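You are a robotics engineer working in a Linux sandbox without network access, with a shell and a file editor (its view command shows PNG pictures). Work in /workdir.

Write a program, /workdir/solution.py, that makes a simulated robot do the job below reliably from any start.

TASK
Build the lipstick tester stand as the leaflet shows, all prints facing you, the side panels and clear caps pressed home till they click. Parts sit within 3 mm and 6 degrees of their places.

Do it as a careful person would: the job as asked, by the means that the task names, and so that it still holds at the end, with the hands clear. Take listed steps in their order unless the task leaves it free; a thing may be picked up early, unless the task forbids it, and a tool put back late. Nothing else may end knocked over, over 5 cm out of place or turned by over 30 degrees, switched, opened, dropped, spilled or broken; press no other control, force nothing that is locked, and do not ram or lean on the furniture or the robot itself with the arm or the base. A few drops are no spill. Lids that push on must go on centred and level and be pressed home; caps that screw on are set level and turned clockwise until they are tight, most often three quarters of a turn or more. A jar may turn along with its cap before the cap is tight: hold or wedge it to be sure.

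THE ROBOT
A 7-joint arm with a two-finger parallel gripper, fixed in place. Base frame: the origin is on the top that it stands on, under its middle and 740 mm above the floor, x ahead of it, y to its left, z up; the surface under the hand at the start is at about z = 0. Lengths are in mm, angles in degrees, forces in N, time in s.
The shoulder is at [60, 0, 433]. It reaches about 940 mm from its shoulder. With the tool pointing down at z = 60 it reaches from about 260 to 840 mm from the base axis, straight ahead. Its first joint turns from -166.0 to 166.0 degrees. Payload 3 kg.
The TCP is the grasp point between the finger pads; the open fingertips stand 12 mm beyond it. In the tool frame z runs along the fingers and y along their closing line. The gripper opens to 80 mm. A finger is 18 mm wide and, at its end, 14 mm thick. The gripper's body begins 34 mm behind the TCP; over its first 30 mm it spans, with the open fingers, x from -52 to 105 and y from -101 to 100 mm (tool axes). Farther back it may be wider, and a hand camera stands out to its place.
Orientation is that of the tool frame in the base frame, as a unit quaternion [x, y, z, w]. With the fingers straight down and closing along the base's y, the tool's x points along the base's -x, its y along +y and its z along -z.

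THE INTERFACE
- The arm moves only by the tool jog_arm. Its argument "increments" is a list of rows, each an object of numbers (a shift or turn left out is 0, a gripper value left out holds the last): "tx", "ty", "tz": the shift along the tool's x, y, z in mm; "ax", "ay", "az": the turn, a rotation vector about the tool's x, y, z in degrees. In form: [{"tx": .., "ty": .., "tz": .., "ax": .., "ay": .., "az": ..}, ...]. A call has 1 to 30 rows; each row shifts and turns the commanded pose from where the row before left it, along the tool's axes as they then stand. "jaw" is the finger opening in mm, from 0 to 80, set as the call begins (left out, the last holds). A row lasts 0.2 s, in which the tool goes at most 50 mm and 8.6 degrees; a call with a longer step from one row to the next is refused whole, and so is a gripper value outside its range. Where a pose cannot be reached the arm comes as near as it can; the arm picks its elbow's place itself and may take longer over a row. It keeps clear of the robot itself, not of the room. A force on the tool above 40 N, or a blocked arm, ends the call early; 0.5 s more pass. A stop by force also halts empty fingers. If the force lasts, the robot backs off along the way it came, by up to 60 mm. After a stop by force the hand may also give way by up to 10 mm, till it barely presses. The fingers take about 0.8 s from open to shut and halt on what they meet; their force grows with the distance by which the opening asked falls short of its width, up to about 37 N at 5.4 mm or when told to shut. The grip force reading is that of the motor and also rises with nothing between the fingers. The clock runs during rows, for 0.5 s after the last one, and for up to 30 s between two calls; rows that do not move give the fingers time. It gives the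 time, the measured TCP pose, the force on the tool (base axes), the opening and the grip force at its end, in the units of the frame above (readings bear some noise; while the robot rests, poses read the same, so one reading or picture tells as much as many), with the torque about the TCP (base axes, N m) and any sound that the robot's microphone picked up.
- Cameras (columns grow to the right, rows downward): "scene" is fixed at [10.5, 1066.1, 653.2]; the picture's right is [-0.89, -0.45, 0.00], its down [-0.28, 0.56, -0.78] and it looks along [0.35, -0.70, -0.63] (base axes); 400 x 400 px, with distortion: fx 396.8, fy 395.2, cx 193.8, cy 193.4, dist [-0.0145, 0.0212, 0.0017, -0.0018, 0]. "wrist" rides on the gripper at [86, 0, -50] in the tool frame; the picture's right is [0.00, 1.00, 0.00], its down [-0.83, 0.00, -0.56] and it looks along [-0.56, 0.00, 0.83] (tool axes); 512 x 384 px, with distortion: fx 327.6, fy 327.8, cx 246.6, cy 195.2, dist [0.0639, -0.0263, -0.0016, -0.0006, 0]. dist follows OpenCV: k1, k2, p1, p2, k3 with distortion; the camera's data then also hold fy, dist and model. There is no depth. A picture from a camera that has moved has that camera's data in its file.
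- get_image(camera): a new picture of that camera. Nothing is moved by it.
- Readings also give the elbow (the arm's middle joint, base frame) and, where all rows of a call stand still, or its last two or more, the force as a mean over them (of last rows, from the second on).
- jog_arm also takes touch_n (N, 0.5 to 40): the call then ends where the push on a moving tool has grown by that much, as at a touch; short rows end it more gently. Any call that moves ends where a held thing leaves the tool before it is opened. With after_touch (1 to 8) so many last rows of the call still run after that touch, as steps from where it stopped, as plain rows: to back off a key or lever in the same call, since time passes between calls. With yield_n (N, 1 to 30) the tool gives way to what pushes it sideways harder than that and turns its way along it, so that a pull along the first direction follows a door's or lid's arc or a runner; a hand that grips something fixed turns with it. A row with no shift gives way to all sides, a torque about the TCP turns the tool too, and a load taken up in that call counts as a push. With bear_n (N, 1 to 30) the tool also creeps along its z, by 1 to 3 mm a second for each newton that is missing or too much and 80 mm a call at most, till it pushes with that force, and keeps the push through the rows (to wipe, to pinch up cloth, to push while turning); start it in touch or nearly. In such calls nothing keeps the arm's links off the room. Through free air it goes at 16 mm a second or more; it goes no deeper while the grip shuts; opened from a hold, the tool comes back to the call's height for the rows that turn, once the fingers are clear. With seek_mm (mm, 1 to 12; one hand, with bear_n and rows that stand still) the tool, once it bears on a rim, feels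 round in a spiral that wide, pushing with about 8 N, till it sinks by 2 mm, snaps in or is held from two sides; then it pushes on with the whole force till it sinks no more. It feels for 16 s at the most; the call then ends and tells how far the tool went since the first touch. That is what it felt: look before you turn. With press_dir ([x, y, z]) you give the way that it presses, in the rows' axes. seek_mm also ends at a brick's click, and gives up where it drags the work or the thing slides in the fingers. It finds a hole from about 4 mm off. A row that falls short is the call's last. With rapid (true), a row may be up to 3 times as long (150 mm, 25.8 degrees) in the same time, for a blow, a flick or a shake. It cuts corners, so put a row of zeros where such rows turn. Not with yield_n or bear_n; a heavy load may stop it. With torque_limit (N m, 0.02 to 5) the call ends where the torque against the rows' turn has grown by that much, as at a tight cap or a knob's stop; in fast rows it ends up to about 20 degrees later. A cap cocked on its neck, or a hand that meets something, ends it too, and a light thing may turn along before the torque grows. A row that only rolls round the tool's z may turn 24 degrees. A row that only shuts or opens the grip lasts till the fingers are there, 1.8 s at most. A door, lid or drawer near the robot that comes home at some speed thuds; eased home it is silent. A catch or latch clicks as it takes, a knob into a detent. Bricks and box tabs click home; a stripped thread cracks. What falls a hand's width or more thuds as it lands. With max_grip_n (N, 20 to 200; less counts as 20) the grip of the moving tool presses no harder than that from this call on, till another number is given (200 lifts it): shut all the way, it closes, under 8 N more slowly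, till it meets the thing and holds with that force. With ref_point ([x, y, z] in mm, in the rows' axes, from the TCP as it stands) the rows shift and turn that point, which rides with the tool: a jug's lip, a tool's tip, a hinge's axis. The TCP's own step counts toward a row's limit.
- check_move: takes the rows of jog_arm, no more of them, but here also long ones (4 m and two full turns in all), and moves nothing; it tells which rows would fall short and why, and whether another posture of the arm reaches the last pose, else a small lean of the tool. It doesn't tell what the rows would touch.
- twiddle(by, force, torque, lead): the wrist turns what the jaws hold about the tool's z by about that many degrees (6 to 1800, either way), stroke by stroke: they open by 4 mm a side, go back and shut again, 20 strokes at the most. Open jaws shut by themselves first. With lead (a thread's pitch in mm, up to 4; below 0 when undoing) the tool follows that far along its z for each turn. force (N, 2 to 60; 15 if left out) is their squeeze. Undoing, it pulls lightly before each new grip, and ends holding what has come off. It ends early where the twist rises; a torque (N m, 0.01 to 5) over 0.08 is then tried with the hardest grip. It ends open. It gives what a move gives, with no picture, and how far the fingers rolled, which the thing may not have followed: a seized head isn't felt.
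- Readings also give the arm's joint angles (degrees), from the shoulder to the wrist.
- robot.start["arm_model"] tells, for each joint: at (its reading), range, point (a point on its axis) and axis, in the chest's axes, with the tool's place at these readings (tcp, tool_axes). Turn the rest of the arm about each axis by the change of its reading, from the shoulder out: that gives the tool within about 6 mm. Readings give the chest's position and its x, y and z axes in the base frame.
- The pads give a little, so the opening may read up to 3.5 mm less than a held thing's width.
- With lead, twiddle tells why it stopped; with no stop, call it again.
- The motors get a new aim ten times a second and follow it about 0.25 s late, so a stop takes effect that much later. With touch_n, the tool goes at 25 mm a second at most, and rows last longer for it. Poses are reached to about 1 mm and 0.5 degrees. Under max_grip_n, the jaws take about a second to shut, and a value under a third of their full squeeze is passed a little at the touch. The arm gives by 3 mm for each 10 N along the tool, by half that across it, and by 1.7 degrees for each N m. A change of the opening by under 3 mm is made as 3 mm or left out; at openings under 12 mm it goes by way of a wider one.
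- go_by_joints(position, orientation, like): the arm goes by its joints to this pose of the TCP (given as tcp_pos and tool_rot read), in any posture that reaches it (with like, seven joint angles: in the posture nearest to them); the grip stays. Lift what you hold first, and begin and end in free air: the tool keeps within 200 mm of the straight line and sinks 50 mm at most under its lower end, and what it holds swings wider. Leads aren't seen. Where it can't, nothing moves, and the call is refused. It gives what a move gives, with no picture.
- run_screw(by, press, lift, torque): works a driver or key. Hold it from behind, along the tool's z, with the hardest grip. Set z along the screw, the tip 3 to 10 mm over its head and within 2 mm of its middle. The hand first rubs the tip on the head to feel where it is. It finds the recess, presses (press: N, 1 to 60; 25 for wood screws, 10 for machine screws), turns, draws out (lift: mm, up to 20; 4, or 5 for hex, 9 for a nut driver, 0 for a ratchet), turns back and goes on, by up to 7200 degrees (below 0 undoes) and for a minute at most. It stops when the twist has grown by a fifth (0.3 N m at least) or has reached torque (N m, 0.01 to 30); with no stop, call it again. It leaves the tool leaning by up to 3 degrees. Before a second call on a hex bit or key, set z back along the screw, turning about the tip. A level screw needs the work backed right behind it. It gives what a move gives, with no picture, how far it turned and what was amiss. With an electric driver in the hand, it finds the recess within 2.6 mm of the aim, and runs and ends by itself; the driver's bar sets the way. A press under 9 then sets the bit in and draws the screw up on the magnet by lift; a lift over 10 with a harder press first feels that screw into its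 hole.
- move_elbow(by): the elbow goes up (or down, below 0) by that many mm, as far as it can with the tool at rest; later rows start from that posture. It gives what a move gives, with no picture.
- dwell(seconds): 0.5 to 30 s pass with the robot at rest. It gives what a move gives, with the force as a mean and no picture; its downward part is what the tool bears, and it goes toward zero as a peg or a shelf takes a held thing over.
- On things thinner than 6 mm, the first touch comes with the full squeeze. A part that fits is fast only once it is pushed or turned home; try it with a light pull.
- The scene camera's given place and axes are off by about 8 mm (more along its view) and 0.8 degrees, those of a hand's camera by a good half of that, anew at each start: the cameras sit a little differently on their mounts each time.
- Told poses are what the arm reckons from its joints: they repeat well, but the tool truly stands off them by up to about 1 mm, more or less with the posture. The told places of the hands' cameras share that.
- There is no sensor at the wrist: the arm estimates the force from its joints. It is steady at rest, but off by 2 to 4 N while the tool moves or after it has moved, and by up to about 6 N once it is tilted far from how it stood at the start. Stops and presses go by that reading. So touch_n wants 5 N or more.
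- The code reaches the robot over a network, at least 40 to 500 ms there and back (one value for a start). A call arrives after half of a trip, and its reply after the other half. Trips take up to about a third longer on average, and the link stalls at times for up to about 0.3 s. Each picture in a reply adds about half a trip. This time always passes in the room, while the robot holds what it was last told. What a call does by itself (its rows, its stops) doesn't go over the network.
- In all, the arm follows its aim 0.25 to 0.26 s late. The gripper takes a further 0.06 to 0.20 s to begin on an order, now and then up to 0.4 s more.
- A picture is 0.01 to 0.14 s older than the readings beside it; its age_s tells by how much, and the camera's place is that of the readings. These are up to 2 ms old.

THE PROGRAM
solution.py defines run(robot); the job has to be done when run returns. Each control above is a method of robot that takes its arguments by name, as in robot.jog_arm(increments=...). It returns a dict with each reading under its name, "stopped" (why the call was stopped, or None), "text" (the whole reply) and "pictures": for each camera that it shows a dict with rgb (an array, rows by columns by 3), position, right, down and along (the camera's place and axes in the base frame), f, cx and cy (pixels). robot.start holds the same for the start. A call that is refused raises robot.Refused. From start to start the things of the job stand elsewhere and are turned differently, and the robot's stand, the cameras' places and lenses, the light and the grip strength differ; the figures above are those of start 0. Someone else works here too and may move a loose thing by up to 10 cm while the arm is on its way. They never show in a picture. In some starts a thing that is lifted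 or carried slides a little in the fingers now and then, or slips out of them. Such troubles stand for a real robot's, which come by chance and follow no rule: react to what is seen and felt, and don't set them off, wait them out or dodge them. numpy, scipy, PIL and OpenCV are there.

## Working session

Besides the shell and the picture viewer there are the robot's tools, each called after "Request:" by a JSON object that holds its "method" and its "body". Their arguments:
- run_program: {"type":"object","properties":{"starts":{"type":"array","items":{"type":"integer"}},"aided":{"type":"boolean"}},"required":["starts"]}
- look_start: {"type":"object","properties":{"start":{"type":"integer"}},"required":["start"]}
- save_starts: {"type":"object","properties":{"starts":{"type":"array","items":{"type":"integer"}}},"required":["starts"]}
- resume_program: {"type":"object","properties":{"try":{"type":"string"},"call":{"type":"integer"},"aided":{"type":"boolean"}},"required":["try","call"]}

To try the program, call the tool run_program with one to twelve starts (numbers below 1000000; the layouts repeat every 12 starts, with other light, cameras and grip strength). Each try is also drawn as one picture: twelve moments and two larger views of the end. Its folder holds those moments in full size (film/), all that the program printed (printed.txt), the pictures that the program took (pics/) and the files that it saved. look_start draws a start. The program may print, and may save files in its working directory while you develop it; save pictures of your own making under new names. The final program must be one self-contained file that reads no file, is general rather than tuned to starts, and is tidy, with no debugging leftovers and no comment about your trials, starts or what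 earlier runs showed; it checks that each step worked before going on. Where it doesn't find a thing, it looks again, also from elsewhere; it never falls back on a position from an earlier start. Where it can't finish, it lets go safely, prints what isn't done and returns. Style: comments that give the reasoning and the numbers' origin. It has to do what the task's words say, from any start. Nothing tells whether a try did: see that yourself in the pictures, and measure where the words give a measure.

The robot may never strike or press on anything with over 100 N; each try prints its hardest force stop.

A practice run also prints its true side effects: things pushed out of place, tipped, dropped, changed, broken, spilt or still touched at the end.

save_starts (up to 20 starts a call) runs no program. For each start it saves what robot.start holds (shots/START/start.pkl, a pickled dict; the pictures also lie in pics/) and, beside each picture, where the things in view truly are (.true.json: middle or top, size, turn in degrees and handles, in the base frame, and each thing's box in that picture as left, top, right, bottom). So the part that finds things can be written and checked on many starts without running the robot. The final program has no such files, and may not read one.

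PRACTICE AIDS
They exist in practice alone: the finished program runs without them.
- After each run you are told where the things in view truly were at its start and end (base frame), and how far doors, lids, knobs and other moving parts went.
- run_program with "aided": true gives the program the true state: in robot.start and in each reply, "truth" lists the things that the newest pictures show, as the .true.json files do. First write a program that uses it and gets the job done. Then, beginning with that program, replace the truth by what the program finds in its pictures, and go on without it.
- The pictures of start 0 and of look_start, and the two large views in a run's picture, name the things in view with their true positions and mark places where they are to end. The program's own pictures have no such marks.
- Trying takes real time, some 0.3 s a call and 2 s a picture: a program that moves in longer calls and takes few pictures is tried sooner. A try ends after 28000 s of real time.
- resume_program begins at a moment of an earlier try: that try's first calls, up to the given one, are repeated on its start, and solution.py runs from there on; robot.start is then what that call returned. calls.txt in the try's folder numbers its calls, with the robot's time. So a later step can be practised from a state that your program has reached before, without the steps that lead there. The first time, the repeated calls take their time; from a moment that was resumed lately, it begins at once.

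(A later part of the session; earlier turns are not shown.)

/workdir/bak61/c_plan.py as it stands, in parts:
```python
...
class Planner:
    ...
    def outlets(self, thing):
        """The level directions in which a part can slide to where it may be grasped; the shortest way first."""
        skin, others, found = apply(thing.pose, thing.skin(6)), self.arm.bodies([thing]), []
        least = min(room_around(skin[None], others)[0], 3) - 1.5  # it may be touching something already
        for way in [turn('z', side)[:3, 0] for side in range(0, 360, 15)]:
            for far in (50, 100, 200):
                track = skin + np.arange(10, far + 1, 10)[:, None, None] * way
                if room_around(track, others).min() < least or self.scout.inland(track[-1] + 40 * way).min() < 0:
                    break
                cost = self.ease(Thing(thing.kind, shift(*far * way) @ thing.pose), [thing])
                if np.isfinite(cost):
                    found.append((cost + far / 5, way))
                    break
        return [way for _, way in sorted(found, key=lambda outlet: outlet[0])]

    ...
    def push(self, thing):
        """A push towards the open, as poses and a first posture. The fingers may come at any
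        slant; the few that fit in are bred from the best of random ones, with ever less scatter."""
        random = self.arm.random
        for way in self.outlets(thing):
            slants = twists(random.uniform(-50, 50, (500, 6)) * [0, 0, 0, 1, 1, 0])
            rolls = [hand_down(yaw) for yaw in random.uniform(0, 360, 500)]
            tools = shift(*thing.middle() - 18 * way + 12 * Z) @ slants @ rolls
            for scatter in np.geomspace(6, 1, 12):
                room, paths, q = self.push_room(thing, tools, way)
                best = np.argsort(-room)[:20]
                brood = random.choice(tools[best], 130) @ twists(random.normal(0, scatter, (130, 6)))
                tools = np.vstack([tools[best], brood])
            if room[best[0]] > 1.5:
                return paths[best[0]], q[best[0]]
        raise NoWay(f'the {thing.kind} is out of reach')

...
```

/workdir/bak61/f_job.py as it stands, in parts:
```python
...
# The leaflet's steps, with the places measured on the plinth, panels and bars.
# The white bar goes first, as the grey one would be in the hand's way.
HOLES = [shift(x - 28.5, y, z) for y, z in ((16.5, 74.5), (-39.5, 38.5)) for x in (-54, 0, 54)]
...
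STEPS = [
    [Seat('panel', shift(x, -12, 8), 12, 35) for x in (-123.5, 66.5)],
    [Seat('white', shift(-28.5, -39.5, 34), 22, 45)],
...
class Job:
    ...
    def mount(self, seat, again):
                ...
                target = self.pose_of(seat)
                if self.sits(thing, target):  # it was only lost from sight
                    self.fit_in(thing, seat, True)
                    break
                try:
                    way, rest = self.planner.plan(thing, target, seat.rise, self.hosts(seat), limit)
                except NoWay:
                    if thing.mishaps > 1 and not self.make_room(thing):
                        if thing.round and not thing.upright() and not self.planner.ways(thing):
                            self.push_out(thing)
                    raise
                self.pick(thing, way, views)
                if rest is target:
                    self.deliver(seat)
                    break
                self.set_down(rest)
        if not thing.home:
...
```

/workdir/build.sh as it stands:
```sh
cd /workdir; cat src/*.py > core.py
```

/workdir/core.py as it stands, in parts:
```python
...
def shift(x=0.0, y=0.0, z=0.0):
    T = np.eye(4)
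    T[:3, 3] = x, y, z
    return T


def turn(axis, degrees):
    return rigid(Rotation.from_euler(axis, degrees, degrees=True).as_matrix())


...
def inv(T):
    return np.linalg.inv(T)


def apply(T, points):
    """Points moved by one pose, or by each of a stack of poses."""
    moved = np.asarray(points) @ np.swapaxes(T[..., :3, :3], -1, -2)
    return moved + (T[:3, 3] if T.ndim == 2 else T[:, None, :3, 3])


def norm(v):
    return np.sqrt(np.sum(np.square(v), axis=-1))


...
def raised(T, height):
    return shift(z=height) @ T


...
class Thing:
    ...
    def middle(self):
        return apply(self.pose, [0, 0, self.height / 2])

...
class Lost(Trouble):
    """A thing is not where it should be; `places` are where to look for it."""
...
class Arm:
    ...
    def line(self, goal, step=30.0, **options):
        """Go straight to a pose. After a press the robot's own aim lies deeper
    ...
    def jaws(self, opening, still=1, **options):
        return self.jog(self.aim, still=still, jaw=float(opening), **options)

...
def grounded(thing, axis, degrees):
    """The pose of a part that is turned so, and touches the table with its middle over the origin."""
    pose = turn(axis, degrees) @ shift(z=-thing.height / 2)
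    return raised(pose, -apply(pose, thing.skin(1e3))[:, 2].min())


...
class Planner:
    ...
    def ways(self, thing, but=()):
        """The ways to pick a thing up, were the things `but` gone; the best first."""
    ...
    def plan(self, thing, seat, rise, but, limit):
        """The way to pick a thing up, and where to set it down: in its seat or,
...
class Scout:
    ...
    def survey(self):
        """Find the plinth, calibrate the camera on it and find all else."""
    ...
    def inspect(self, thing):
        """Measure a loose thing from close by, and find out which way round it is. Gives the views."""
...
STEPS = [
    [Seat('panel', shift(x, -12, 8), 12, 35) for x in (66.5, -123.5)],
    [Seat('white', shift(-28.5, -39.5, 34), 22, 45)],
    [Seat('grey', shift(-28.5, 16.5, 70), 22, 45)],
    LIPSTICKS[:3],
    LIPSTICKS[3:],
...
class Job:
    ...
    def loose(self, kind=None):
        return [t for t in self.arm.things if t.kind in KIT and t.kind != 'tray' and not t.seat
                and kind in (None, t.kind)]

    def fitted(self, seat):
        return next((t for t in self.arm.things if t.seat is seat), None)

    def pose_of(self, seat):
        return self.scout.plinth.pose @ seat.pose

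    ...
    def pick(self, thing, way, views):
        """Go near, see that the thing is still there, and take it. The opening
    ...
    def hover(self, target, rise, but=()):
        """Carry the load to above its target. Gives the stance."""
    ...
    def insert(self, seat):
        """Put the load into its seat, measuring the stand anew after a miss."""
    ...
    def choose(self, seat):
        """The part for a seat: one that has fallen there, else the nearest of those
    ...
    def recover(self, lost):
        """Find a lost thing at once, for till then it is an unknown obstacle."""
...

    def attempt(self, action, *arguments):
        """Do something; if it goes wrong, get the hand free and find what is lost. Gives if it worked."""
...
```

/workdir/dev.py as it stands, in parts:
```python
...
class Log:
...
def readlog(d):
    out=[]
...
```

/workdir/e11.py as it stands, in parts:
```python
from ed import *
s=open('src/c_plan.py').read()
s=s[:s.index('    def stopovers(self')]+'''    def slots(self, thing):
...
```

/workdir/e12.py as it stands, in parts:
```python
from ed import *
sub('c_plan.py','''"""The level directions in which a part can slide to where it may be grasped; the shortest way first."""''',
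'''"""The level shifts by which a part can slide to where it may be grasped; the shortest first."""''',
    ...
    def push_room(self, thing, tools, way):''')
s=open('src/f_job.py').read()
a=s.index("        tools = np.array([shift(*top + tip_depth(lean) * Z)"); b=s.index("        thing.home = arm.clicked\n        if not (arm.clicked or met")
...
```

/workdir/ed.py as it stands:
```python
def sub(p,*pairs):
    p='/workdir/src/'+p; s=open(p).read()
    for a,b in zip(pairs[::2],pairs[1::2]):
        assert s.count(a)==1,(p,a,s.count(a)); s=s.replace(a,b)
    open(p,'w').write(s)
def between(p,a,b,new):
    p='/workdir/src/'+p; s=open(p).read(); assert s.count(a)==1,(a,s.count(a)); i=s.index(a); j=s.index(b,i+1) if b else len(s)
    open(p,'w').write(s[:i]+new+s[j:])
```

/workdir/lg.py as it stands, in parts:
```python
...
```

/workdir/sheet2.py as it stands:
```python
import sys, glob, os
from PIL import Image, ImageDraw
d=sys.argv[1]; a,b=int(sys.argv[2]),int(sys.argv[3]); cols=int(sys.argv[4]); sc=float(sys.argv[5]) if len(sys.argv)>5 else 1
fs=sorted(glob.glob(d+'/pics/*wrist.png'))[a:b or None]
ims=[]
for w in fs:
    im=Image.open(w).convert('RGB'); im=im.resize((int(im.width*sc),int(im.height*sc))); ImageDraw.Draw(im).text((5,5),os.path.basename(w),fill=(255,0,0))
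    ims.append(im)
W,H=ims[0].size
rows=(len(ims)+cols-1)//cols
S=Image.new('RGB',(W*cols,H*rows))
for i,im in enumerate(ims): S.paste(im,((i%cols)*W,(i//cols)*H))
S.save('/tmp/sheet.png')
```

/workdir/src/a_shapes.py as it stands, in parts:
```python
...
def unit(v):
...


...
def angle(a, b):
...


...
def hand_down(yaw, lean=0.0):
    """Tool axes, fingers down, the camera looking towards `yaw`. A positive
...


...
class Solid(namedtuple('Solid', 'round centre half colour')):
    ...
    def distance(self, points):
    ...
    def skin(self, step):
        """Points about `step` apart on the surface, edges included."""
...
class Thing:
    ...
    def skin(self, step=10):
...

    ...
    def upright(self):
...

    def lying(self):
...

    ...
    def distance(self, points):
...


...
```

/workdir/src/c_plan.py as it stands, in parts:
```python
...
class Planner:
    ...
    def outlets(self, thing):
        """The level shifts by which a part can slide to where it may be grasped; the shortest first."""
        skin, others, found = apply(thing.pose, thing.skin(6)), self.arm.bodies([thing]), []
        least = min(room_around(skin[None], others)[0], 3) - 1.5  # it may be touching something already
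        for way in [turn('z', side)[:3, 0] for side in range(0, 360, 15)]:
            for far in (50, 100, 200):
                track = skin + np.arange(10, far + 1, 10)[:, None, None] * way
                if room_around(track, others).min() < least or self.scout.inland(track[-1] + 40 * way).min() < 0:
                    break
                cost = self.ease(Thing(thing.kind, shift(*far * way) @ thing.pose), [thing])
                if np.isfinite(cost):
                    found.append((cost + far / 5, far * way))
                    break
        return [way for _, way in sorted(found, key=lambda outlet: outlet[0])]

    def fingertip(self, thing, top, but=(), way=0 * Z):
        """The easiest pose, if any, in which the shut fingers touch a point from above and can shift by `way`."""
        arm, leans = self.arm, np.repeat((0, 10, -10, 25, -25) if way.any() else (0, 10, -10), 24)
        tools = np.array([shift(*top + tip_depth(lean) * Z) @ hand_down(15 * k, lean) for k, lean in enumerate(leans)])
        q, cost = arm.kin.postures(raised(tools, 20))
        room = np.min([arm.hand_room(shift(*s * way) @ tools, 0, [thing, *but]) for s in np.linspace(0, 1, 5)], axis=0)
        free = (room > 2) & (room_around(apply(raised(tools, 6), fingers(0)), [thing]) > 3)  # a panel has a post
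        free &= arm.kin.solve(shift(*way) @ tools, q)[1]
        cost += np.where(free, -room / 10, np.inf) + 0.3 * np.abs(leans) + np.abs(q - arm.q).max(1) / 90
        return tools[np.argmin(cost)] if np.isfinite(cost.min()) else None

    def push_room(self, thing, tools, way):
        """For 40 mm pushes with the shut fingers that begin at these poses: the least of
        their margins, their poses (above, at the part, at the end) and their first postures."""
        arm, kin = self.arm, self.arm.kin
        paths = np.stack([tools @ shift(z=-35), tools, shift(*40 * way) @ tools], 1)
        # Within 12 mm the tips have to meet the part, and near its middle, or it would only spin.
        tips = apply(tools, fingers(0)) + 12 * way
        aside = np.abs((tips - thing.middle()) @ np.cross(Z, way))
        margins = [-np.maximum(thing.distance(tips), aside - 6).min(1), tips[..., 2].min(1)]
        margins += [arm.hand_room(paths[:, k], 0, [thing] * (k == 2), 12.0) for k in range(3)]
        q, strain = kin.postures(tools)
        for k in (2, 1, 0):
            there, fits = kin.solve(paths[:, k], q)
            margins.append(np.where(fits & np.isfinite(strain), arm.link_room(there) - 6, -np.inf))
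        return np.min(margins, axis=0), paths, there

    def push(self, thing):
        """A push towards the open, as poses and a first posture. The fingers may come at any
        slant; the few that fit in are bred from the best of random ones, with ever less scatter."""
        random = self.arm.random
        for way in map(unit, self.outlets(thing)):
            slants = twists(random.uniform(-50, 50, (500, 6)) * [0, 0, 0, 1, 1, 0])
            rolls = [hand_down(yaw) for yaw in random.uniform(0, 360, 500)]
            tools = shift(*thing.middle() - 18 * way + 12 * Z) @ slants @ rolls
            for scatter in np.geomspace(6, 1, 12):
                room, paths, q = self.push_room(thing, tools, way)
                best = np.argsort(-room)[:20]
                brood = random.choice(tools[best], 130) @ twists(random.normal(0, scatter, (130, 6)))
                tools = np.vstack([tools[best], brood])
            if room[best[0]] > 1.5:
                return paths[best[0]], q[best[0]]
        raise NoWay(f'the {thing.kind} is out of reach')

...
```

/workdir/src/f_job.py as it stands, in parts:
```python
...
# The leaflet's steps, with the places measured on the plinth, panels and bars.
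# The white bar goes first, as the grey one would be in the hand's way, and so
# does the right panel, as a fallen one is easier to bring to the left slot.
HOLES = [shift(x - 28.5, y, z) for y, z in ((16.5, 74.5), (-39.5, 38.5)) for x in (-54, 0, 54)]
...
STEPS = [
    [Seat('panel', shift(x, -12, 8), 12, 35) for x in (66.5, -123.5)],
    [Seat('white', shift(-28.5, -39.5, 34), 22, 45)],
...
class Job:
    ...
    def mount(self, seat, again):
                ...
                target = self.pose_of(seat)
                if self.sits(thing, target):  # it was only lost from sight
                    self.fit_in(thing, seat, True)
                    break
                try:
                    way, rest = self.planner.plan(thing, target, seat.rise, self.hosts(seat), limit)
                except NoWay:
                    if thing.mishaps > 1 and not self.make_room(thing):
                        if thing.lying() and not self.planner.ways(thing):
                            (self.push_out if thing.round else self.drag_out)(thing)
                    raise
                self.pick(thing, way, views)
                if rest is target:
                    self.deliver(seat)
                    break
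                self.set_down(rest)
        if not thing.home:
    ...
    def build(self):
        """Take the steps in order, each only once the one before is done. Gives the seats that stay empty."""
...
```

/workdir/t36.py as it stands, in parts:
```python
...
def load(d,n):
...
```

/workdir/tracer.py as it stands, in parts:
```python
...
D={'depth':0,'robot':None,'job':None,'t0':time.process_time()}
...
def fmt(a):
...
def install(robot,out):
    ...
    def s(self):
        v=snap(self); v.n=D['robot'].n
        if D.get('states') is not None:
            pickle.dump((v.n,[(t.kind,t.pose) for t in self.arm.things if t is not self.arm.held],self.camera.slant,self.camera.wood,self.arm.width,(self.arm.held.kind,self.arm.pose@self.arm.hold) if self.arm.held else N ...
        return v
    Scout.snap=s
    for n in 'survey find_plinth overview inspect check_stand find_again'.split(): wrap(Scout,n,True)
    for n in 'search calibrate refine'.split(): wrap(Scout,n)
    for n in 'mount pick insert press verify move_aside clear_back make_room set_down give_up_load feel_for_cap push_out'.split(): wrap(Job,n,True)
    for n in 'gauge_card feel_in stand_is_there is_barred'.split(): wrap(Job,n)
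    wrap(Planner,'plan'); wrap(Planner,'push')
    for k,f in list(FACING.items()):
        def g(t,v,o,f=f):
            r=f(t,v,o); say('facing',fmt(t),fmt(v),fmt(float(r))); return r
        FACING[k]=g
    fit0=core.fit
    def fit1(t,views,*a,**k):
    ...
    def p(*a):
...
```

Request:
{"method": "run_program", "body": {"starts": [101,100]}}

```text
start 101: the program ran to its end; ended at 563 s after 309 calls; force stops 0; side effects: none; picture: runs/063_start101/film.png
truly, at the start (base frame, mm): lipstick stand plinth middle [409.0, 342.0, 10.0], turned -94.0 degrees; white tier bar middle [128.0, 394.0, 9.0], turned -142.0 degrees; ruby tester lipstick middle [473.0, 538.0, 38.0], turned -27.0 degrees; coral tester lipstick middle [555.0, 627.0, 38.0], turned -56.0 degrees; peony tester lipstick middle [360.0, 718.0, 38.0], turned -172.0 degrees; grey tier bar middle [270.0, 363.0, 9.0], turned -91.0 degrees; violet tester lipstick middle [480.0, 693.0, 38.0], turned -4.0 degrees; cocoa tester lipstick middle [204.0, 510.0, 38.0], turned -68.0 degrees; sand tester lipstick middle [512.0, 634.0, 38.0], turned 22.0 degrees; header card middle [432.0, 70.0, 104.0], turned -83.0 degrees; applicator pot middle [172.0, 248.0, 27.0], turned 54.0 degrees; stepped side panel middle [321.0, 97.0, 58.0], turned -83.0 degrees; stepped side panel middle [331.0, 17.0, 58.0], turned -83.0 degrees; clear lipstick cap middle [424.0, 577.0, 11.0], turned 95.0 degrees; clear lipstick cap middle [215.0, 732.0, 11.0], turned 85.0 degrees; clear lipstick cap middle [269.0, 713.0, 11.0], turned 53.0 degrees
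truly, at the end (base frame, mm): lipstick stand plinth middle [409.0, 342.0, 10.0], turned -94.0 degrees; white tier bar middle [128.0, 394.0, 9.0], turned -142.0 degrees; ruby tester lipstick middle [473.0, 538.0, 38.0], turned -27.0 degrees; coral tester lipstick middle [555.0, 627.0, 38.0], turned -56.0 degrees; peony tester lipstick middle [360.0, 718.0, 38.0], turned -172.0 degrees; grey tier bar middle [268.0, 364.0, 9.0], turned -92.0 degrees; violet tester lipstick middle [480.0, 693.0, 38.0], turned -4.0 degrees; cocoa tester lipstick middle [204.0, 510.0, 38.0], turned -68.0 degrees; sand tester lipstick middle [512.0, 634.0, 38.0], turned 22.0 degrees; header card middle [432.0, 70.0, 104.0], turned -83.0 degrees; applicator pot middle [172.0, 248.0, 27.0], turned 54.0 degrees; stepped side panel middle [405.0, 466.0, 50.0], turned -94.0 degrees; stepped side panel middle [392.0, 277.0, 50.0], turned -94.0 degrees; clear lipstick cap middle [424.0, 577.0, 11.0], turned 95.0 degrees; clear lipstick cap middle [215.0, 732.0, 11.0], turned 85.0 degrees; clear lipstick cap middle [269.0, 713.0, 11.0], turned 53.0 degrees
68 DROP [260. 282. 214.]
68 Looking again: the panel is not where it should be.
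104 DROP [439. 279. 241.]
104 Looking again: the panel is not where it should be.
171 DROP [367. 295. 264.]
171 Looking again: the panel is not where it should be.
left []

start 100: the program crashed; ended at 219 s after 130 calls; force stops 0; side effects: none; picture: runs/063_start100/film.png
truly, at the start (base frame, mm): lipstick stand plinth middle [578.0, 38.0, 10.0], turned -134.0 degrees; white tier bar middle [427.0, 191.0, 9.0], turned 50.0 degrees; ruby tester lipstick middle [776.0, 395.0, 38.0], turned 45.0 degrees; coral tester lipstick middle [904.0, 127.0, 38.0], turned -152.0 degrees; peony tester lipstick middle [835.0, 325.0, 38.0], turned -70.0 degrees; grey tier bar middle [319.0, 219.0, 9.0], turned 50.0 degrees; violet tester lipstick middle [387.0, 38.0, 38.0], turned 37.0 degrees; cocoa tester lipstick middle [525.0, 436.0, 38.0], turned -82.0 degrees; sand tester lipstick middle [436.0, 325.0, 38.0], turned 1.0 degrees; header card middle [437.0, -203.0, 104.0], turned -137.0 degrees; applicator pot middle [256.0, 36.0, 27.0], turned -1.0 degrees; stepped side panel middle [394.0, -97.0, 58.0], turned -137.0 degrees; stepped side panel middle [335.0, -152.0, 58.0], turned -137.0 degrees; clear lipstick cap middle [582.0, 463.0, 11.0], turned -26.0 degrees; clear lipstick cap middle [653.0, 447.0, 11.0], turned -137.0 degrees; clear lipstick cap middle [530.0, 201.0, 11.0], turned -143.0 degrees
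truly, at the end (base frame, mm): lipstick stand plinth middle [578.0, 38.0, 10.0], turned -134.0 degrees; white tier bar middle [427.0, 191.0, 9.0], turned 50.0 degrees; ruby tester lipstick middle [776.0, 395.0, 38.0], turned 45.0 degrees; coral tester lipstick middle [904.0, 127.0, 38.0], turned -152.0 degrees; peony tester lipstick middle [835.0, 325.0, 38.0], turned -70.0 degrees; grey tier bar middle [319.0, 219.0, 9.0], turned 50.0 degrees; violet tester lipstick middle [387.0, 38.0, 38.0], turned 37.0 degrees; cocoa tester lipstick middle [525.0, 436.0, 38.0], turned -82.0 degrees; sand tester lipstick middle [436.0, 325.0, 38.0], turned 1.0 degrees; header card middle [437.0, -203.0, 104.0], turned -137.0 degrees; applicator pot middle [256.0, 36.0, 27.0], turned -1.0 degrees; stepped side panel middle [564.0, -10.0, 62.0], turned -136.0 degrees; stepped side panel middle [389.0, -66.0, 70.0], turned -131.0 degrees; clear lipstick cap middle [582.0, 463.0, 11.0], turned -26.0 degrees; clear lipstick cap middle [653.0, 447.0, 11.0], turned -137.0 degrees; clear lipstick cap middle [530.0, 201.0, 11.0], turned -143.0 degrees
again: the panel is not where it should be.
107 DROP [586. -31. 189.]
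107 Looking again: the panel is not where it should be.
Traceback (most recent call last):
  File "/workdir/core.py", line 2028, in mount
    way, rest = self.planner.plan(thing, target, seat.rise, self.hosts(seat), limit)
                ~~~~~~~~~~~~~~~~~^^^^^^^^^^^^^^^^^^^^^^^^^^^^^^^^^^^^^^^^^^^^^^^^^^^
  File "/workdir/tracer.py", line 28, in g
    try: r=f(*a,**k)
           ~^^^^^^^^
  File "/workdir/core.py", line 943, in plan
    raise NoWay(f'no grasp of the {thing.kind} has room')
core.NoWay: no grasp of the panel has room

During handling of the above exception, another exception occurred:

Traceback (most recent call last):
  File "/workdir/core.py", line 1975, in <genexpr>
    return any(self.attempt(self.move_aside, other) for other in near[:3])
               ~~~~~~~~~~~~^^^^^^^^^^^^^^^^^^^^^^^^
  File "/workdir/core.py", line 2055, in attempt
    action(*arguments)
    ~~~~~~^^^^^^^^^^^^
  File "/workdir/tracer.py", line 28, in g
    try: r=f(*a,**k)
           ~^^^^^^^^
  File "/workdir/core.py", line 1947, in move_aside
    seat = next(s for step in STEPS for s in step if s.kind == thing.kind and not self.fitted(s))
StopIteration

The above exception was the direct cause of the following exception:

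Traceback (most recent call last):
  File "/workdir/racktest.py", line 30, in run
    print('left',[s.kind for s in job.build()])
                                  ~~~~~~~~~^^
  File "/workdir/core.py", line 2084, in build
    todo = [seat for seat in todo if not self.attempt(self.mount, seat, again)]
                                         ~~~~~~~~~~~~^^^^^^^^^^^^^^^^^^^^^^^^^
  File "/workdir/core.py", line 2055, in attempt
    action(*arguments)
    ~~~~~~^^^^^^^^^^^^
  File "/workdir/tracer.py", line 28, in g
    try: r=f(*a,**k)
           ~^^^^^^^^
  File "/workdir/core.py", line 2030, in mount
    if thing.mishaps > 1 and not self.make_room(thing):
                                 ~~~~~~~~~~~~~~^^^^^^^
  File "/workdir/tracer.py", line 28, in g
    try: r=f(*a,**k)
           ~^^^^^^^^
  File "/workdir/core.py", line 1975, in make_room
    return any(self.attempt(self.move_aside, other) for other in near[:3])
RuntimeError: generator raised StopIteration
```

```bash
cd /workdir && awk '$1>=60' runs/063_start100/trace.txt | sed 's/  */ /g' | cut -c1-190 | grep -v '> \(inspect\|mount\|pick\|insert\)' | tail -42; grep -c drag runs/063_start101/trace.txt; python3 sheet2.py runs/063_start100 -12 0 4 0.6
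```

```text
 65 107 28 refine panel(335.0 -151.9 16.0 y-137.2) [V65] -> 0.29 now panel(334.4 -151.2 16.0 y-137.0)
 65 107 28 refine panel(334.4 -151.2 16.0 y-137.0) [V51 V58 V65] -> 0.37 now panel(335.0 -151.9 16.0 y-137.0)
 72 123 32 ! mount Lost the panel is not where it should be
 73 124 32 > find_again panel [[385.1, -55.2, 182.5]]
 85 142 35 search panel [V78 V82 V85] arr True -> [None 0.00]
 85 142 36 search panel [V78 V82 V85] arr True -> [panel(388.0 -66.2 28.0 y-131.6) 0.34]
 85 142 37 search panel [V78 V82 V85] arr True -> [panel(388.0 -66.2 28.0 y-131.6) 0.34]
 85 142 38 search panel [V78 V82 V85] arr True -> [panel(388.0 -66.2 28.1 y-131.6) 0.34]
 88 149 39 refine panel(393.6 -97.4 16.0 y-137.2) [V88] -> 0.44 now panel(393.5 -97.5 16.0 y-137.2)
 88 149 39 facing panel(393.5 -97.5 16.0 y-137.2) V88 3.67
 94 160 41 refine panel(393.5 -97.5 16.0 y-137.2) [V88 V94] -> 0.44 now panel(393.4 -97.3 16.0 y-137.1)
 94 160 41 refine card(435.8 -201.5 3.7 y-136.9) [V4 V7 V10 V13 V17 V20] -> 0.58 now card(435.9 -202.0 3.7 y-136.9)
 94 160 41 refine panel(388.0 -66.2 28.1 y-131.6) [V78 V82 V85 V88 V94] -> 0.38 now panel(388.0 -66.3 28.1 y-131.6)
 94 160 42 plan panel(393.4 -97.3 16.0 y-137.1) (655.0 135.1 8.0 y-134.2) 35 [] 9 -> [way(c15.7 grasp(0 36 80 lean1 c7.9) yaw-47 tilt1 o18) (655.0 135.1 8.0 y-134.2)]
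 100 171 44 refine panel(393.4 -97.3 16.0 y-137.1) [V100] -> 0.33 now panel(392.2 -96.3 16.0 y-136.7)
 100 171 44 refine panel(392.2 -96.3 16.0 y-136.7) [V88 V94 V100] -> 0.41 now panel(393.4 -97.3 16.0 y-137.1)
 107 184 45 ! mount Lost the panel is not where it should be
 108 185 45 > find_again panel [[585.9, -30.9, 189.4]]
 117 196 47 search panel [V110 V114 V117] arr True -> [panel(563.2 -10.4 16.0 y-135.5) 0.36]
 117 196 49 search panel [V110 V114 V117] arr True -> [panel(563.2 -10.3 20.3 y-135.7) 0.50]
 121 203 49 refine panel(388.0 -66.3 28.1 y-131.6) [V121] -> 0.52 now panel(387.9 -66.7 27.3 y-131.5)
 121 203 49 facing panel(387.9 -66.7 27.3 y-131.5) V121 2.08
 126 212 51 refine panel(387.9 -66.7 27.3 y-131.5) [V121 V126] -> 0.49 now panel(388.2 -65.9 28.6 y-131.3)
 130 219 53 refine panel(388.2 -65.9 28.6 y-131.3) [V121 V126 V130] -> 0.51 now panel(388.2 -65.8 28.5 y-131.4)
 130 219 54 refine violet(386.7 38.1 -0.0 y-133.8) [V4 V7 V10 V13 V17 V20] -> 0.48 now violet(387.0 38.3 -0.0 y-133.8)
 130 219 54 ! plan NoWay no grasp of the panel has room
 130 219 54 > make_room panel(388.2 -65.8 28.5 y-131.4)
 130 219 54 > move_aside violet(387.0 38.3 -0.0 y-133.8)
 130 219 54 ! move_aside StopIteration 
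 130 219 54 ! make_room RuntimeError generator raised StopIteration
 130 219 54 ! mount RuntimeError generator raised StopIteration
0
```

View /tmp/sheet.png

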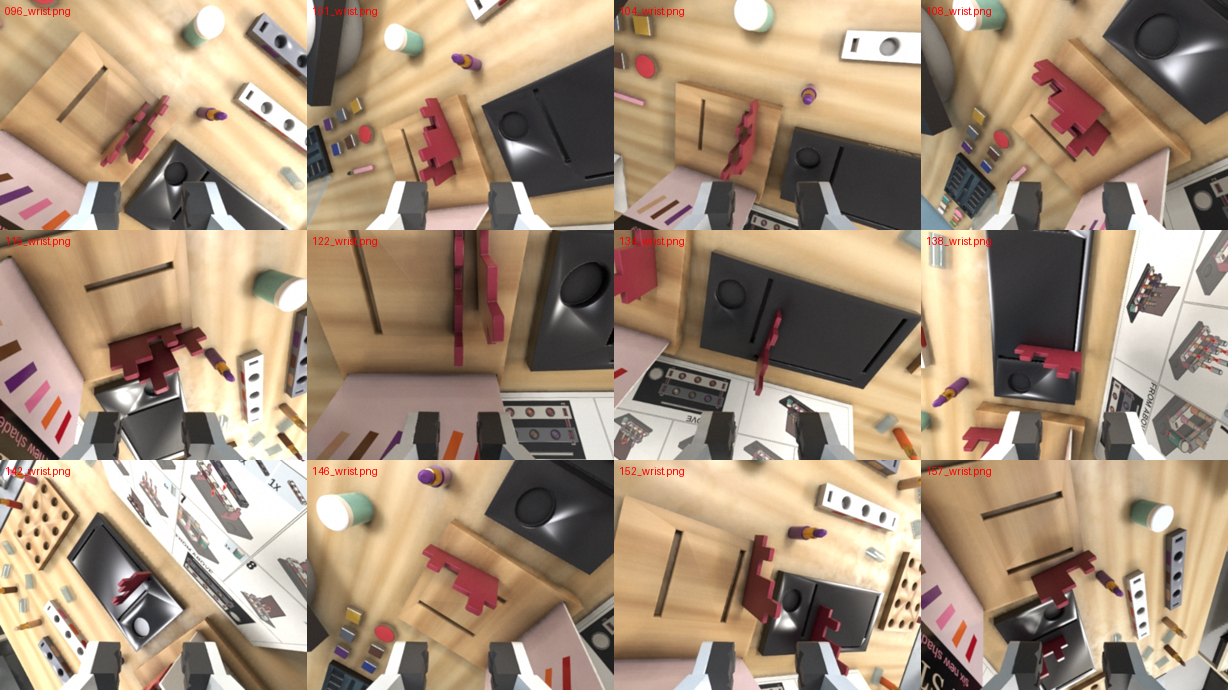

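```bash
cd /workdir && cat > e13.py <<'EOF'
from ed import *
sub('f_job.py',"""        seat = next(s for step in STEPS for s in step if s.kind == thing.kind and not self.fitted(s))
""","""        seat = min((s for step in STEPS for s in step if s.kind == thing.kind), key=lambda s: bool(self.fitted(s)))
""")
EOF
PYTHONPATH=. python3 e13.py && sh build.sh && sed -i "s/feel_for_cap push_out'/feel_for_cap push_out drag_out'/" tracer.py && cat > dragtest.py <<'EOF'
# dev: lay a panel at the plinth's back edge, where no grasp has room; drag a bar too
import core,tracer,numpy as np,dev
from core import *
def run(robot):
    r=dev.Log(robot); tracer.D['states']=open('states.pkl','wb'); tracer.install(r,open('trace.txt','w'))
    job=Job(r); job.scout.survey(); arm=job.arm; job.clear_back=lambda:None; core.print=lambda *a:print(r.n,*a)
    t=job.loose('white')[0]; m=t.middle(); job.scout.inspect(t); job.attempt(job.drag_out,t); print('bar',m.round(),job.loose('white')[0].middle().round())
    seat=STEPS[0][0]; t=job.choose(seat); views=job.scout.inspect(t)
    way,rest=job.planner.plan(t,job.pose_of(seat),35,[],9); job.pick(t,way,views)
    P=job.scout.plinth.pose; rest=P@shift(20,25,20)@turn('z',-90)@grounded(t,'y',12)
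    st=job.hover(rest,10); arm.line(raised(st.pose,1),step=5); arm.held=None; arm.jaws(60,still=8); arm.line(raised(arm.pose,60))
    arm.things.remove(t); job.recover(Lost(t,[rest[:3,3]])); t=[x for x in job.loose('panel') if norm(x.middle()-rest[:3,3])<120][0]
    job.scout.inspect(t); print('lies',r.n,tracer.fmt(t),apply(inv(P),t.middle()).round(),len(job.planner.ways(t)))
    job.attempt(job.drag_out,t); print('dragged',r.n,[(tracer.fmt(t),apply(inv(P),t.middle()).round()) for t in job.loose('panel')])
    todo=list(STEPS[0])
    for again in range(6): todo=[s for s in todo if not job.attempt(job.mount,s,again)]
    print('left',len(todo))
EOF
cat > solution.py <<'EOF'
import sys; sys.path.insert(0,'/workdir')
from dragtest import run
EOF
```

```text
(no output)
```

Request:
{"method": "run_program", "body": {"starts": [101,105], "aided": true}}

```text
start 101: the program ran to its end; ended at 428 s after 245 calls; force stops 1, the hardest at 40 N; side effects: none; picture: runs/064_start101/film.png
truly, at the start (base frame, mm): lipstick stand plinth middle [409.0, 342.0, 10.0], turned -94.0 degrees; white tier bar middle [128.0, 394.0, 9.0], turned -142.0 degrees; ruby tester lipstick middle [473.0, 538.0, 38.0], turned -27.0 degrees; coral tester lipstick middle [555.0, 627.0, 38.0], turned -56.0 degrees; peony tester lipstick middle [360.0, 718.0, 38.0], turned -172.0 degrees; grey tier bar middle [270.0, 363.0, 9.0], turned -91.0 degrees; violet tester lipstick middle [480.0, 693.0, 38.0], turned -4.0 degrees; cocoa tester lipstick middle [204.0, 510.0, 38.0], turned -68.0 degrees; sand tester lipstick middle [512.0, 634.0, 38.0], turned 22.0 degrees; header card middle [432.0, 70.0, 104.0], turned -83.0 degrees; applicator pot middle [172.0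, 248.0, 27.0], turned 54.0 degrees; stepped side panel middle [321.0, 97.0, 58.0], turned -83.0 degrees; stepped side panel middle [331.0, 17.0, 58.0], turned -83.0 degrees; clear lipstick cap middle [424.0, 577.0, 11.0], turned 95.0 degrees; clear lipstick cap middle [215.0, 732.0, 11.0], turned 85.0 degrees; clear lipstick cap middle [269.0, 713.0, 11.0], turned 53.0 degrees
truly, at the end (base frame, mm): lipstick stand plinth middle [409.0, 342.0, 10.0], turned -94.0 degrees; white tier bar middle [58.0, 429.0, 9.0], turned -141.0 degrees; ruby tester lipstick middle [473.0, 538.0, 38.0], turned -27.0 degrees; coral tester lipstick middle [555.0, 627.0, 38.0], turned -56.0 degrees; peony tester lipstick middle [360.0, 718.0, 38.0], turned -172.0 degrees; grey tier bar middle [270.0, 363.0, 9.0], turned -91.0 degrees; violet tester lipstick middle [480.0, 693.0, 38.0], turned -4.0 degrees; cocoa tester lipstick middle [204.0, 510.0, 38.0], turned -68.0 degrees; sand tester lipstick middle [512.0, 634.0, 38.0], turned 22.0 degrees; header card middle [432.0, 70.0, 104.0], turned -83.0 degrees; applicator pot middle [172.0, 248.0, 27.0], turned 54.0 degrees; stepped side panel middle [405.0, 466.0, 50.0], turned -94.0 degrees; stepped side panel middle [392.0, 277.0, 50.0], turned -94.0 degrees; clear lipstick cap middle [424.0, 577.0, 11.0], turned 95.0 degrees; clear lipstick cap middle [215.0, 732.0, 11.0], turned 85.0 degrees; clear lipstick cap middle [269.0, 713.0, 11.0], turned 53.0 degrees
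58 Looking again: the white is not where it should be.
bar [128. 393.   9.] [ 58. 428.   9.]
lies 127 panel(436.4 317.7 23.0 top>177 t90) [ 22. -13.  23.] 64
132 Looking again: the panel is not where it should be.
dragged 144 [('panel(320.5 95.9 16.0 y-83.2)', array([250., -70.,  58.])), ('panel(433.2 320.2 23.0 top>177 t90)', array([ 20., -16.,  23.]))]
left 0

start 105: the program ran to its end; ended at 501 s after 245 calls; force stops 1, the hardest at 40 N; side effects: none; picture: runs/064_start105/film.png
truly, at the start (base frame, mm): lipstick stand plinth middle [447.0, -331.0, 10.0], turned 180.0 degrees; white tier bar middle [418.0, -118.0, 9.0], turned 178.0 degrees; ruby tester lipstick middle [693.0, -38.0, 38.0], turned 80.0 degrees; coral tester lipstick middle [622.0, -156.0, 38.0], turned -180.0 degrees; peony tester lipstick middle [467.0, -28.0, 38.0], turned -63.0 degrees; grey tier bar middle [396.0, -199.0, 9.0], turned 173.0 degrees; violet tester lipstick middle [551.0, -179.0, 38.0], turned -73.0 degrees; cocoa tester lipstick middle [603.0, -204.0, 38.0], turned -25.0 degrees; sand tester lipstick middle [689.0, -405.0, 38.0], turned -99.0 degrees; header card middle [138.0, -390.0, 104.0], turned 179.0 degrees; applicator pot middle [261.0, -25.0, 27.0], turned -179.0 degrees; stepped side panel middle [180.0, -284.0, 58.0], turned 179.0 degrees; stepped side panel middle [100.0, -282.0, 58.0], turned 179.0 degrees; clear lipstick cap middle [815.0, -264.0, 11.0], turned -125.0 degrees; clear lipstick cap middle [567.0, -444.0, 11.0], turned 7.0 degrees; clear lipstick cap middle [629.0, -391.0, 11.0], turned -32.0 degrees
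truly, at the end (base frame, mm): lipstick stand plinth middle [446.0, -331.0, 10.0], turned 180.0 degrees; white tier bar middle [406.0, -72.0, 9.0], turned 178.0 degrees; ruby tester lipstick middle [693.0, -38.0, 38.0], turned 80.0 degrees; coral tester lipstick middle [622.0, -156.0, 38.0], turned -180.0 degrees; peony tester lipstick middle [467.0, -28.0, 38.0], turned -63.0 degrees; grey tier bar middle [396.0, -199.0, 9.0], turned 173.0 degrees; violet tester lipstick middle [551.0, -179.0, 38.0], turned -73.0 degrees; cocoa tester lipstick middle [603.0, -204.0, 38.0], turned -25.0 degrees; sand tester lipstick middle [689.0, -405.0, 38.0], turned -99.0 degrees; header card middle [138.0, -390.0, 104.0], turned 179.0 degrees; applicator pot middle [261.0, -25.0, 27.0], turned -179.0 degrees; stepped side panel middle [570.0, -319.0, 50.0], turned 180.0 degrees; stepped side panel middle [380.0, -319.0, 50.0], turned 180.0 degrees; clear lipstick cap middle [815.0, -264.0, 11.0], turned -125.0 degrees; clear lipstick cap middle [567.0, -444.0, 11.0], turned 7.0 degrees; clear lipstick cap middle [629.0, -391.0, 11.0], turned -32.0 degrees
65 Looking again: the white is not where it should be.
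bar [ 417. -118.    9.] [406. -72.   9.]
lies 131 panel(426.2 -360.1 23.6 top>91 t90) [ 21. -13.  24.] 91
137 Looking again: the panel is not where it should be.
dragged 149 [('panel(179.7 -283.9 16.0 y179.0)', array([266., -47.,  58.])), ('panel(423.0 -351.1 23.0 top>91 t90)', array([ 24., -22.,  23.]))]
left 0
```

```bash
cd /workdir && python3 lg.py runs/064_start101 128 134 | cut -c1-330; python3 lg.py runs/064_start105 133 139 | cut -c1-330; python3 lg.py runs/064_start105 61 66 | cut -c1-330; python3 - <<'EOF'
from dev import *
for s in (101,105):
  for n,name,k,r,tag in readlog('runs/064_start%d'%s):
    if 'limit' in str(r.get('stopped')): print(s,n,{a:b for a,b in k.items() if a!='increments'},r['tcp_pos'])
EOF
```

```text
128 jog_arm 3 [-13.2   1.6  78.7   6.9  -2.7 -11.4] {} -> [409.2, 307.9, 74.2] [1.0, -1.5, 2.1] 60.2 219.1 None  {}
129 jog_arm 2 [-0. -0.  0.  0.  0.  0.] {'jaw': 0.0, 'max_grip_n': 20} -> [409.0, 307.6, 73.7] [1.9, 0.3, 2.4] 0.0 222.0 None  {}
130 jog_arm 16 [-0. -0. 38.  0.  0.  0.] {'touch_n': 5} -> [410.0, 307.7, 38.4] [0.0, -0.7, 1.6] 0.0 226.1 stopped in row 16: the force on the tool changed by as much as was asked; the commanded pose now lies on the row's line, as far along as the tool got  {'stopped in row 16': "the force on the tool changed by as much as was a
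131 jog_arm 8 [-48.3  12.9   0.1   0.    0.    0. ] {'bear_n': 7, 'press_dir': [0.0, -0.0, 1.0]} -> [393.1, 316.8, 38.7] [0.8, 0.8, 0.5] 0.0 227.6 stopped in row 5: the force on the tool passed its limit at 40 N (the readings are from after the stop); the commanded pose is now the measured one  {'stops so far': '1, the hardest a
132 jog_arm 2 [  0.1   0.  -35.    0.    0.    0. ] {} -> [392.5, 316.6, 74.2] [0.7, 1.0, -1.1] 0.0 228.6 None  {'stops so far': '1, the hardest at 40 N'}
133 jog_arm 1 [-0.3  0.6 -3.5  0.   0.   0. ] {} -> [392.5, 316.7, 76.9] [0.5, -0.8, -1.5] 0.0 229.4 None  {'stops so far': '1, the hardest at 40 N'}
133 jog_arm 1 [-0.  0.  0.  0.  0.  0.] {} -> [414.6, -334.3, 74.8] [2.7, -0.2, -1.3] 60.4 273.1 None  {}
134 jog_arm 2 [-0.  0.  0.  0.  0.  0.] {'jaw': 0.0, 'max_grip_n': 20} -> [414.6, -334.3, 74.8] [2.8, -0.3, -1.3] 0.0 276.6 None  {}
135 jog_arm 16 [-0.  0. 38.  0.  0.  0.] {'touch_n': 5} -> [415.0, -334.1, 38.6] [2.0, -1.2, -0.3] 0.0 280.9 stopped in row 16: the force on the tool passed its limit at 40 N (the readings are from after the stop); the commanded pose is now the measured one  {'stops so far': '1, the hardest at 40 N', 'stopped in row 16': 'the fo
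136 jog_arm 8 [ 24.9 -43.3   0.1   0.    0.    0. ] {'bear_n': 7, 'press_dir': [0.0, 0.0, 1.0]} -> [389.6, -290.7, 38.6] [2.7, -0.9, 6.5] 0.0 283.4 None  {'stops so far': '1, the hardest at 40 N'}
137 jog_arm 2 [  0.   -0.1 -35.    0.    0.    0. ] {} -> [390.0, -290.7, 71.4] [1.7, 0.1, -2.2] 0.0 284.8 None  {'stops so far': '1, the hardest at 40 N'}
138 jog_arm 1 [ 0.2  0.3 -0.8  0.1 -0.1  0. ] {} -> [390.4, -290.9, 72.5] [1.6, -0.1, -1.9] 0.0 285.9 None  {'stops so far': '1, the hardest at 40 N'}
61 jog_arm 2 [0. 0. 0. 0. 0. 0.] {'jaw': 0.0, 'max_grip_n': 20} -> [417.1, -117.7, 65.4] [-0.5, -2.2, 0.6] 0.0 120.6 None  {}
62 jog_arm 16 [ 0.  0. 38.  0.  0.  0.] {'touch_n': 5} -> [417.3, -117.6, 30.2] [-0.2, -0.4, 2.0] 0.0 124.9 stopped in row 16: the force on the tool changed by as much as was asked; the commanded pose now lies on the row's line, as far along as the tool got  {'stopped in row 16': "the force on the tool changed by as much as was 
63 jog_arm 8 [-43.3  25.   -0.1   0.    0.    0. ] {'bear_n': 7, 'press_dir': [0.0, 0.0, 1.0]} -> [404.6, -69.9, 30.3] [1.0, -3.8, 5.7] 0.0 127.5 None  {}
64 jog_arm 2 [  0.   -0.1 -35.    0.    0.    0. ] {} -> [404.2, -69.5, 62.6] [0.2, -2.1, -1.1] 0.0 128.8 None  {}
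65 jog_arm 1 [ 0.3 -0.5 -2.7 -0.   0.   0.2] {} -> [404.7, -69.8, 65.2] [-0.2, -2.2, -0.5] 0.0 129.9 None  {}
101 131 {'bear_n': 7, 'press_dir': [0.0018485527172624615, -0.0007642285043227924, 0.9999979994018211]} [393.1, 316.8, 38.7]
105 135 {'touch_n': 5} [415.0, -334.1, 38.6]
```

```bash
cd /workdir && cp bak61/f_job.py src/f_job.py && cat > e14.py <<'EOF'
from ed import *
s=open('src/c_plan.py').read()
a=s.index("    def fingertip(self"); b=s.index("    def push_room(self")
open('src/c_plan.py','w').write(s[:a]+s[b:])
sub('c_plan.py','''"""The level shifts by which a part can slide to where it may be grasped; the shortest first."""''',
'''"""The level directions in which a part can slide to where it may be grasped; the shortest way first."""''',
"found.append((cost + far / 5, far * way))","found.append((cost + far / 5, way))",
"        for way in map(unit, self.outlets(thing)):\n","        for way in self.outlets(thing):\n",
"        aside = np.abs((tips - thing.middle()) @ np.cross(Z, way))\n","        aside = np.abs((tips - thing.middle()) @ np.cross(Z, way)) - 0.3 * thing.solids[0].half.max()\n",
"np.maximum(thing.distance(tips), aside - 6)","np.maximum(thing.distance(tips), aside)",
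"        random = self.arm.random\n        for way","        random, skin = self.arm.random, apply(thing.pose, thing.skin(6))\n        for way",
"""            rolls = [hand_down(yaw) for yaw in random.uniform(0, 360, 500)]
            tools = shift(*thing.middle() - 18 * way + 12 * Z) @ slants @ rolls
""","""            rolls = [hand_down(yaw) for yaw in random.uniform(0, 360, 500)]
            backs = random.uniform(12, ((thing.middle() - skin) @ way).max() + 18, 500)
            tools = np.array([shift(*thing.middle() - back * way + 14 * Z) for back in backs]) @ slants @ rolls
""")
sub('f_job.py',"for x in (-123.5, 66.5)],","for x in (66.5, -123.5)],",
"# The white bar goes first, as the grey one would be in the hand's way.","# The white bar goes first, as the grey one would be in the hand's way, and so\n# does the right panel, as a fallen one is easier to bring to the left slot.",
"if thing.round and not thing.upright() and not self.planner.ways(thing):","if thing.lying() and not self.planner.ways(thing):")
EOF
PYTHONPATH=. python3 e14.py && PYTHONPATH=. python3 e13.py && sh build.sh && sed -i "s/ drag_out'/'/" tracer.py && cat > t74.py <<'EOF'
from t72 import *
cs,rs=pickle.load(open('/tmp/mc72.pkl','rb'))
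def one(c):
    job,t=build(c); job.scout.slots=c[8]; P=job.planner; t0=time.process_time()
    try:
        paths,q=P.push(t); way=unit(paths[2,:3,3]-paths[1,:3,3]); r=P.push_room(t,paths[1:2],way)[0].round(1),round(angle(paths[1,:3,2],-Z))
    except NoWay: r=None
    return c[0],r,round(time.process_time()-t0)
from multiprocessing import Pool
with Pool(2) as p:
    for r in p.map(one,[c for c,r in zip(cs,rs) if r[0]=='!']): print(r)
EOF
python3 t74.py; python3 t71.py 2>&1 | tail -5
```

```text
(0, (array([2.9]), 10), 7)
(0, (array([2.7]), 26), 8)
(4, (array([3.]), 28), 9)
(4, (array([3.]), 37), 7)
(4, (array([3.]), 20), 10)
055:73 cap[-171,105,12] 
055:76 cap[-203,-387,10] 
055:77 panD[325,-53,16] cap[-82,-281,10] 
058:90 cap[-184,-256,10] car[299,-66,36] FAIL
058:98 cap[-263,-443,10] car[299,69,20] carD[271,67,20] 
```

```bash
cd /workdir && sed -i "s/job.drag_out/job.push_out/g; s/grounded(t,'y',12)/grounded(t,'y',-12)/" dragtest.py && cat t71.py | head -5
```

```text
import glob,re,numpy as np
from core import *
for f in sorted(glob.glob('runs/0[2-5]*_start*/trace.txt')):
    pr=open(f.replace('trace.txt','printed.txt')).read()
    if 'DROP' in pr: continue
```

Request:
{"method": "run_program", "body": {"starts": [101,105], "aided": true}}

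```text
start 101: the program ran to its end; ended at 452 s after 267 calls; force stops 0; side effects: none; picture: runs/065_start101/film.png
truly, at the start (base frame, mm): lipstick stand plinth middle [409.0, 342.0, 10.0], turned -94.0 degrees; white tier bar middle [128.0, 394.0, 9.0], turned -142.0 degrees; ruby tester lipstick middle [473.0, 538.0, 38.0], turned -27.0 degrees; coral tester lipstick middle [555.0, 627.0, 38.0], turned -56.0 degrees; peony tester lipstick middle [360.0, 718.0, 38.0], turned -172.0 degrees; grey tier bar middle [270.0, 363.0, 9.0], turned -91.0 degrees; violet tester lipstick middle [480.0, 693.0, 38.0], turned -4.0 degrees; cocoa tester lipstick middle [204.0, 510.0, 38.0], turned -68.0 degrees; sand tester lipstick middle [512.0, 634.0, 38.0], turned 22.0 degrees; header card middle [432.0, 70.0, 104.0], turned -83.0 degrees; applicator pot middle [172.0, 248.0, 27.0], turned 54.0 degrees; stepped side panel middle [321.0, 97.0, 58.0], turned -83.0 degrees; stepped side panel middle [331.0, 17.0, 58.0], turned -83.0 degrees; clear lipstick cap middle [424.0, 577.0, 11.0], turned 95.0 degrees; clear lipstick cap middle [215.0, 732.0, 11.0], turned 85.0 degrees; clear lipstick cap middle [269.0, 713.0, 11.0], turned 53.0 degrees
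truly, at the end (base frame, mm): lipstick stand plinth middle [409.0, 342.0, 10.0], turned -94.0 degrees; white tier bar middle [104.0, 369.0, 9.0], turned -141.0 degrees; ruby tester lipstick middle [473.0, 538.0, 38.0], turned -27.0 degrees; coral tester lipstick middle [555.0, 627.0, 38.0], turned -56.0 degrees; peony tester lipstick middle [360.0, 718.0, 38.0], turned -172.0 degrees; grey tier bar middle [270.0, 363.0, 9.0], turned -91.0 degrees; violet tester lipstick middle [480.0, 693.0, 38.0], turned -4.0 degrees; cocoa tester lipstick middle [204.0, 510.0, 38.0], turned -68.0 degrees; sand tester lipstick middle [512.0, 634.0, 38.0], turned 22.0 degrees; header card middle [432.0, 70.0, 104.0], turned -83.0 degrees; applicator pot middle [172.0, 248.0, 27.0], turned 54.0 degrees; stepped side panel middle [392.0, 277.0, 50.0], turned -94.0 degrees; stepped side panel middle [406.0, 466.0, 50.0], turned -94.0 degrees; clear lipstick cap middle [424.0, 577.0, 11.0], turned 95.0 degrees; clear lipstick cap middle [215.0, 732.0, 11.0], turned 85.0 degrees; clear lipstick cap middle [269.0, 713.0, 11.0], turned 53.0 degrees
62 Looking again: the white is not where it should be.
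bar [128. 394.   9.] [104. 370.   9.]
lies 133 panel(420.3 320.6 24.1 top>-5 t89) [20. 54. 25.] 39
142 Looking again: the panel is not where it should be.
dragged 156 [('panel(321.2 96.2 16.0 y-83.3)', array([251., -70.,  58.])), ('panel(424.9 354.1 24.4 top>-2 t90)', array([-16.,  56.,  25.]))]
left 0

start 105: the program ran to its end; ended at 532 s after 257 calls; force stops 0; side effects: none; picture: runs/065_start105/film.png
truly, at the start (base frame, mm): lipstick stand plinth middle [447.0, -331.0, 10.0], turned 180.0 degrees; white tier bar middle [418.0, -118.0, 9.0], turned 178.0 degrees; ruby tester lipstick middle [693.0, -38.0, 38.0], turned 80.0 degrees; coral tester lipstick middle [622.0, -156.0, 38.0], turned -180.0 degrees; peony tester lipstick middle [467.0, -28.0, 38.0], turned -63.0 degrees; grey tier bar middle [396.0, -199.0, 9.0], turned 173.0 degrees; violet tester lipstick middle [551.0, -179.0, 38.0], turned -73.0 degrees; cocoa tester lipstick middle [603.0, -204.0, 38.0], turned -25.0 degrees; sand tester lipstick middle [689.0, -405.0, 38.0], turned -99.0 degrees; header card middle [138.0, -390.0, 104.0], turned 179.0 degrees; applicator pot middle [261.0, -25.0, 27.0], turned -179.0 degrees; stepped side panel middle [180.0, -284.0, 58.0], turned 179.0 degrees; stepped side panel middle [100.0, -282.0, 58.0], turned 179.0 degrees; clear lipstick cap middle [815.0, -264.0, 11.0], turned -125.0 degrees; clear lipstick cap middle [567.0, -444.0, 11.0], turned 7.0 degrees; clear lipstick cap middle [629.0, -391.0, 11.0], turned -32.0 degrees
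truly, at the end (base frame, mm): lipstick stand plinth middle [446.0, -331.0, 10.0], turned -180.0 degrees; white tier bar middle [414.0, -85.0, 9.0], turned 178.0 degrees; ruby tester lipstick middle [693.0, -38.0, 38.0], turned 80.0 degrees; coral tester lipstick middle [622.0, -156.0, 38.0], turned -180.0 degrees; peony tester lipstick middle [467.0, -28.0, 38.0], turned -63.0 degrees; grey tier bar middle [396.0, -199.0, 9.0], turned 173.0 degrees; violet tester lipstick middle [551.0, -179.0, 38.0], turned -73.0 degrees; cocoa tester lipstick middle [603.0, -204.0, 38.0], turned -25.0 degrees; sand tester lipstick middle [689.0, -405.0, 38.0], turned -99.0 degrees; header card middle [138.0, -390.0, 104.0], turned 179.0 degrees; applicator pot middle [261.0, -25.0, 27.0], turned -179.0 degrees; stepped side panel middle [380.0, -319.0, 50.0], turned -180.0 degrees; stepped side panel middle [570.0, -319.0, 50.0], turned -180.0 degrees; clear lipstick cap middle [815.0, -264.0, 11.0], turned -125.0 degrees; clear lipstick cap middle [567.0, -444.0, 11.0], turned 7.0 degrees; clear lipstick cap middle [629.0, -391.0, 11.0], turned -32.0 degrees
65 Looking again: the white is not where it should be.
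bar [ 418. -118.    9.] [414. -85.   9.]
lies 128 panel(425.5 -344.5 23.0 top>-91 t90) [21. 55. 23.] 69
138 Looking again: the panel is not where it should be.
dragged 150 [('panel(180.1 -283.3 16.0 y179.1)', array([266., -48.,  58.])), ('panel(453.4 -365.3 24.0 top>-93 t91)', array([-6., 76., 24.]))]
left 0
```

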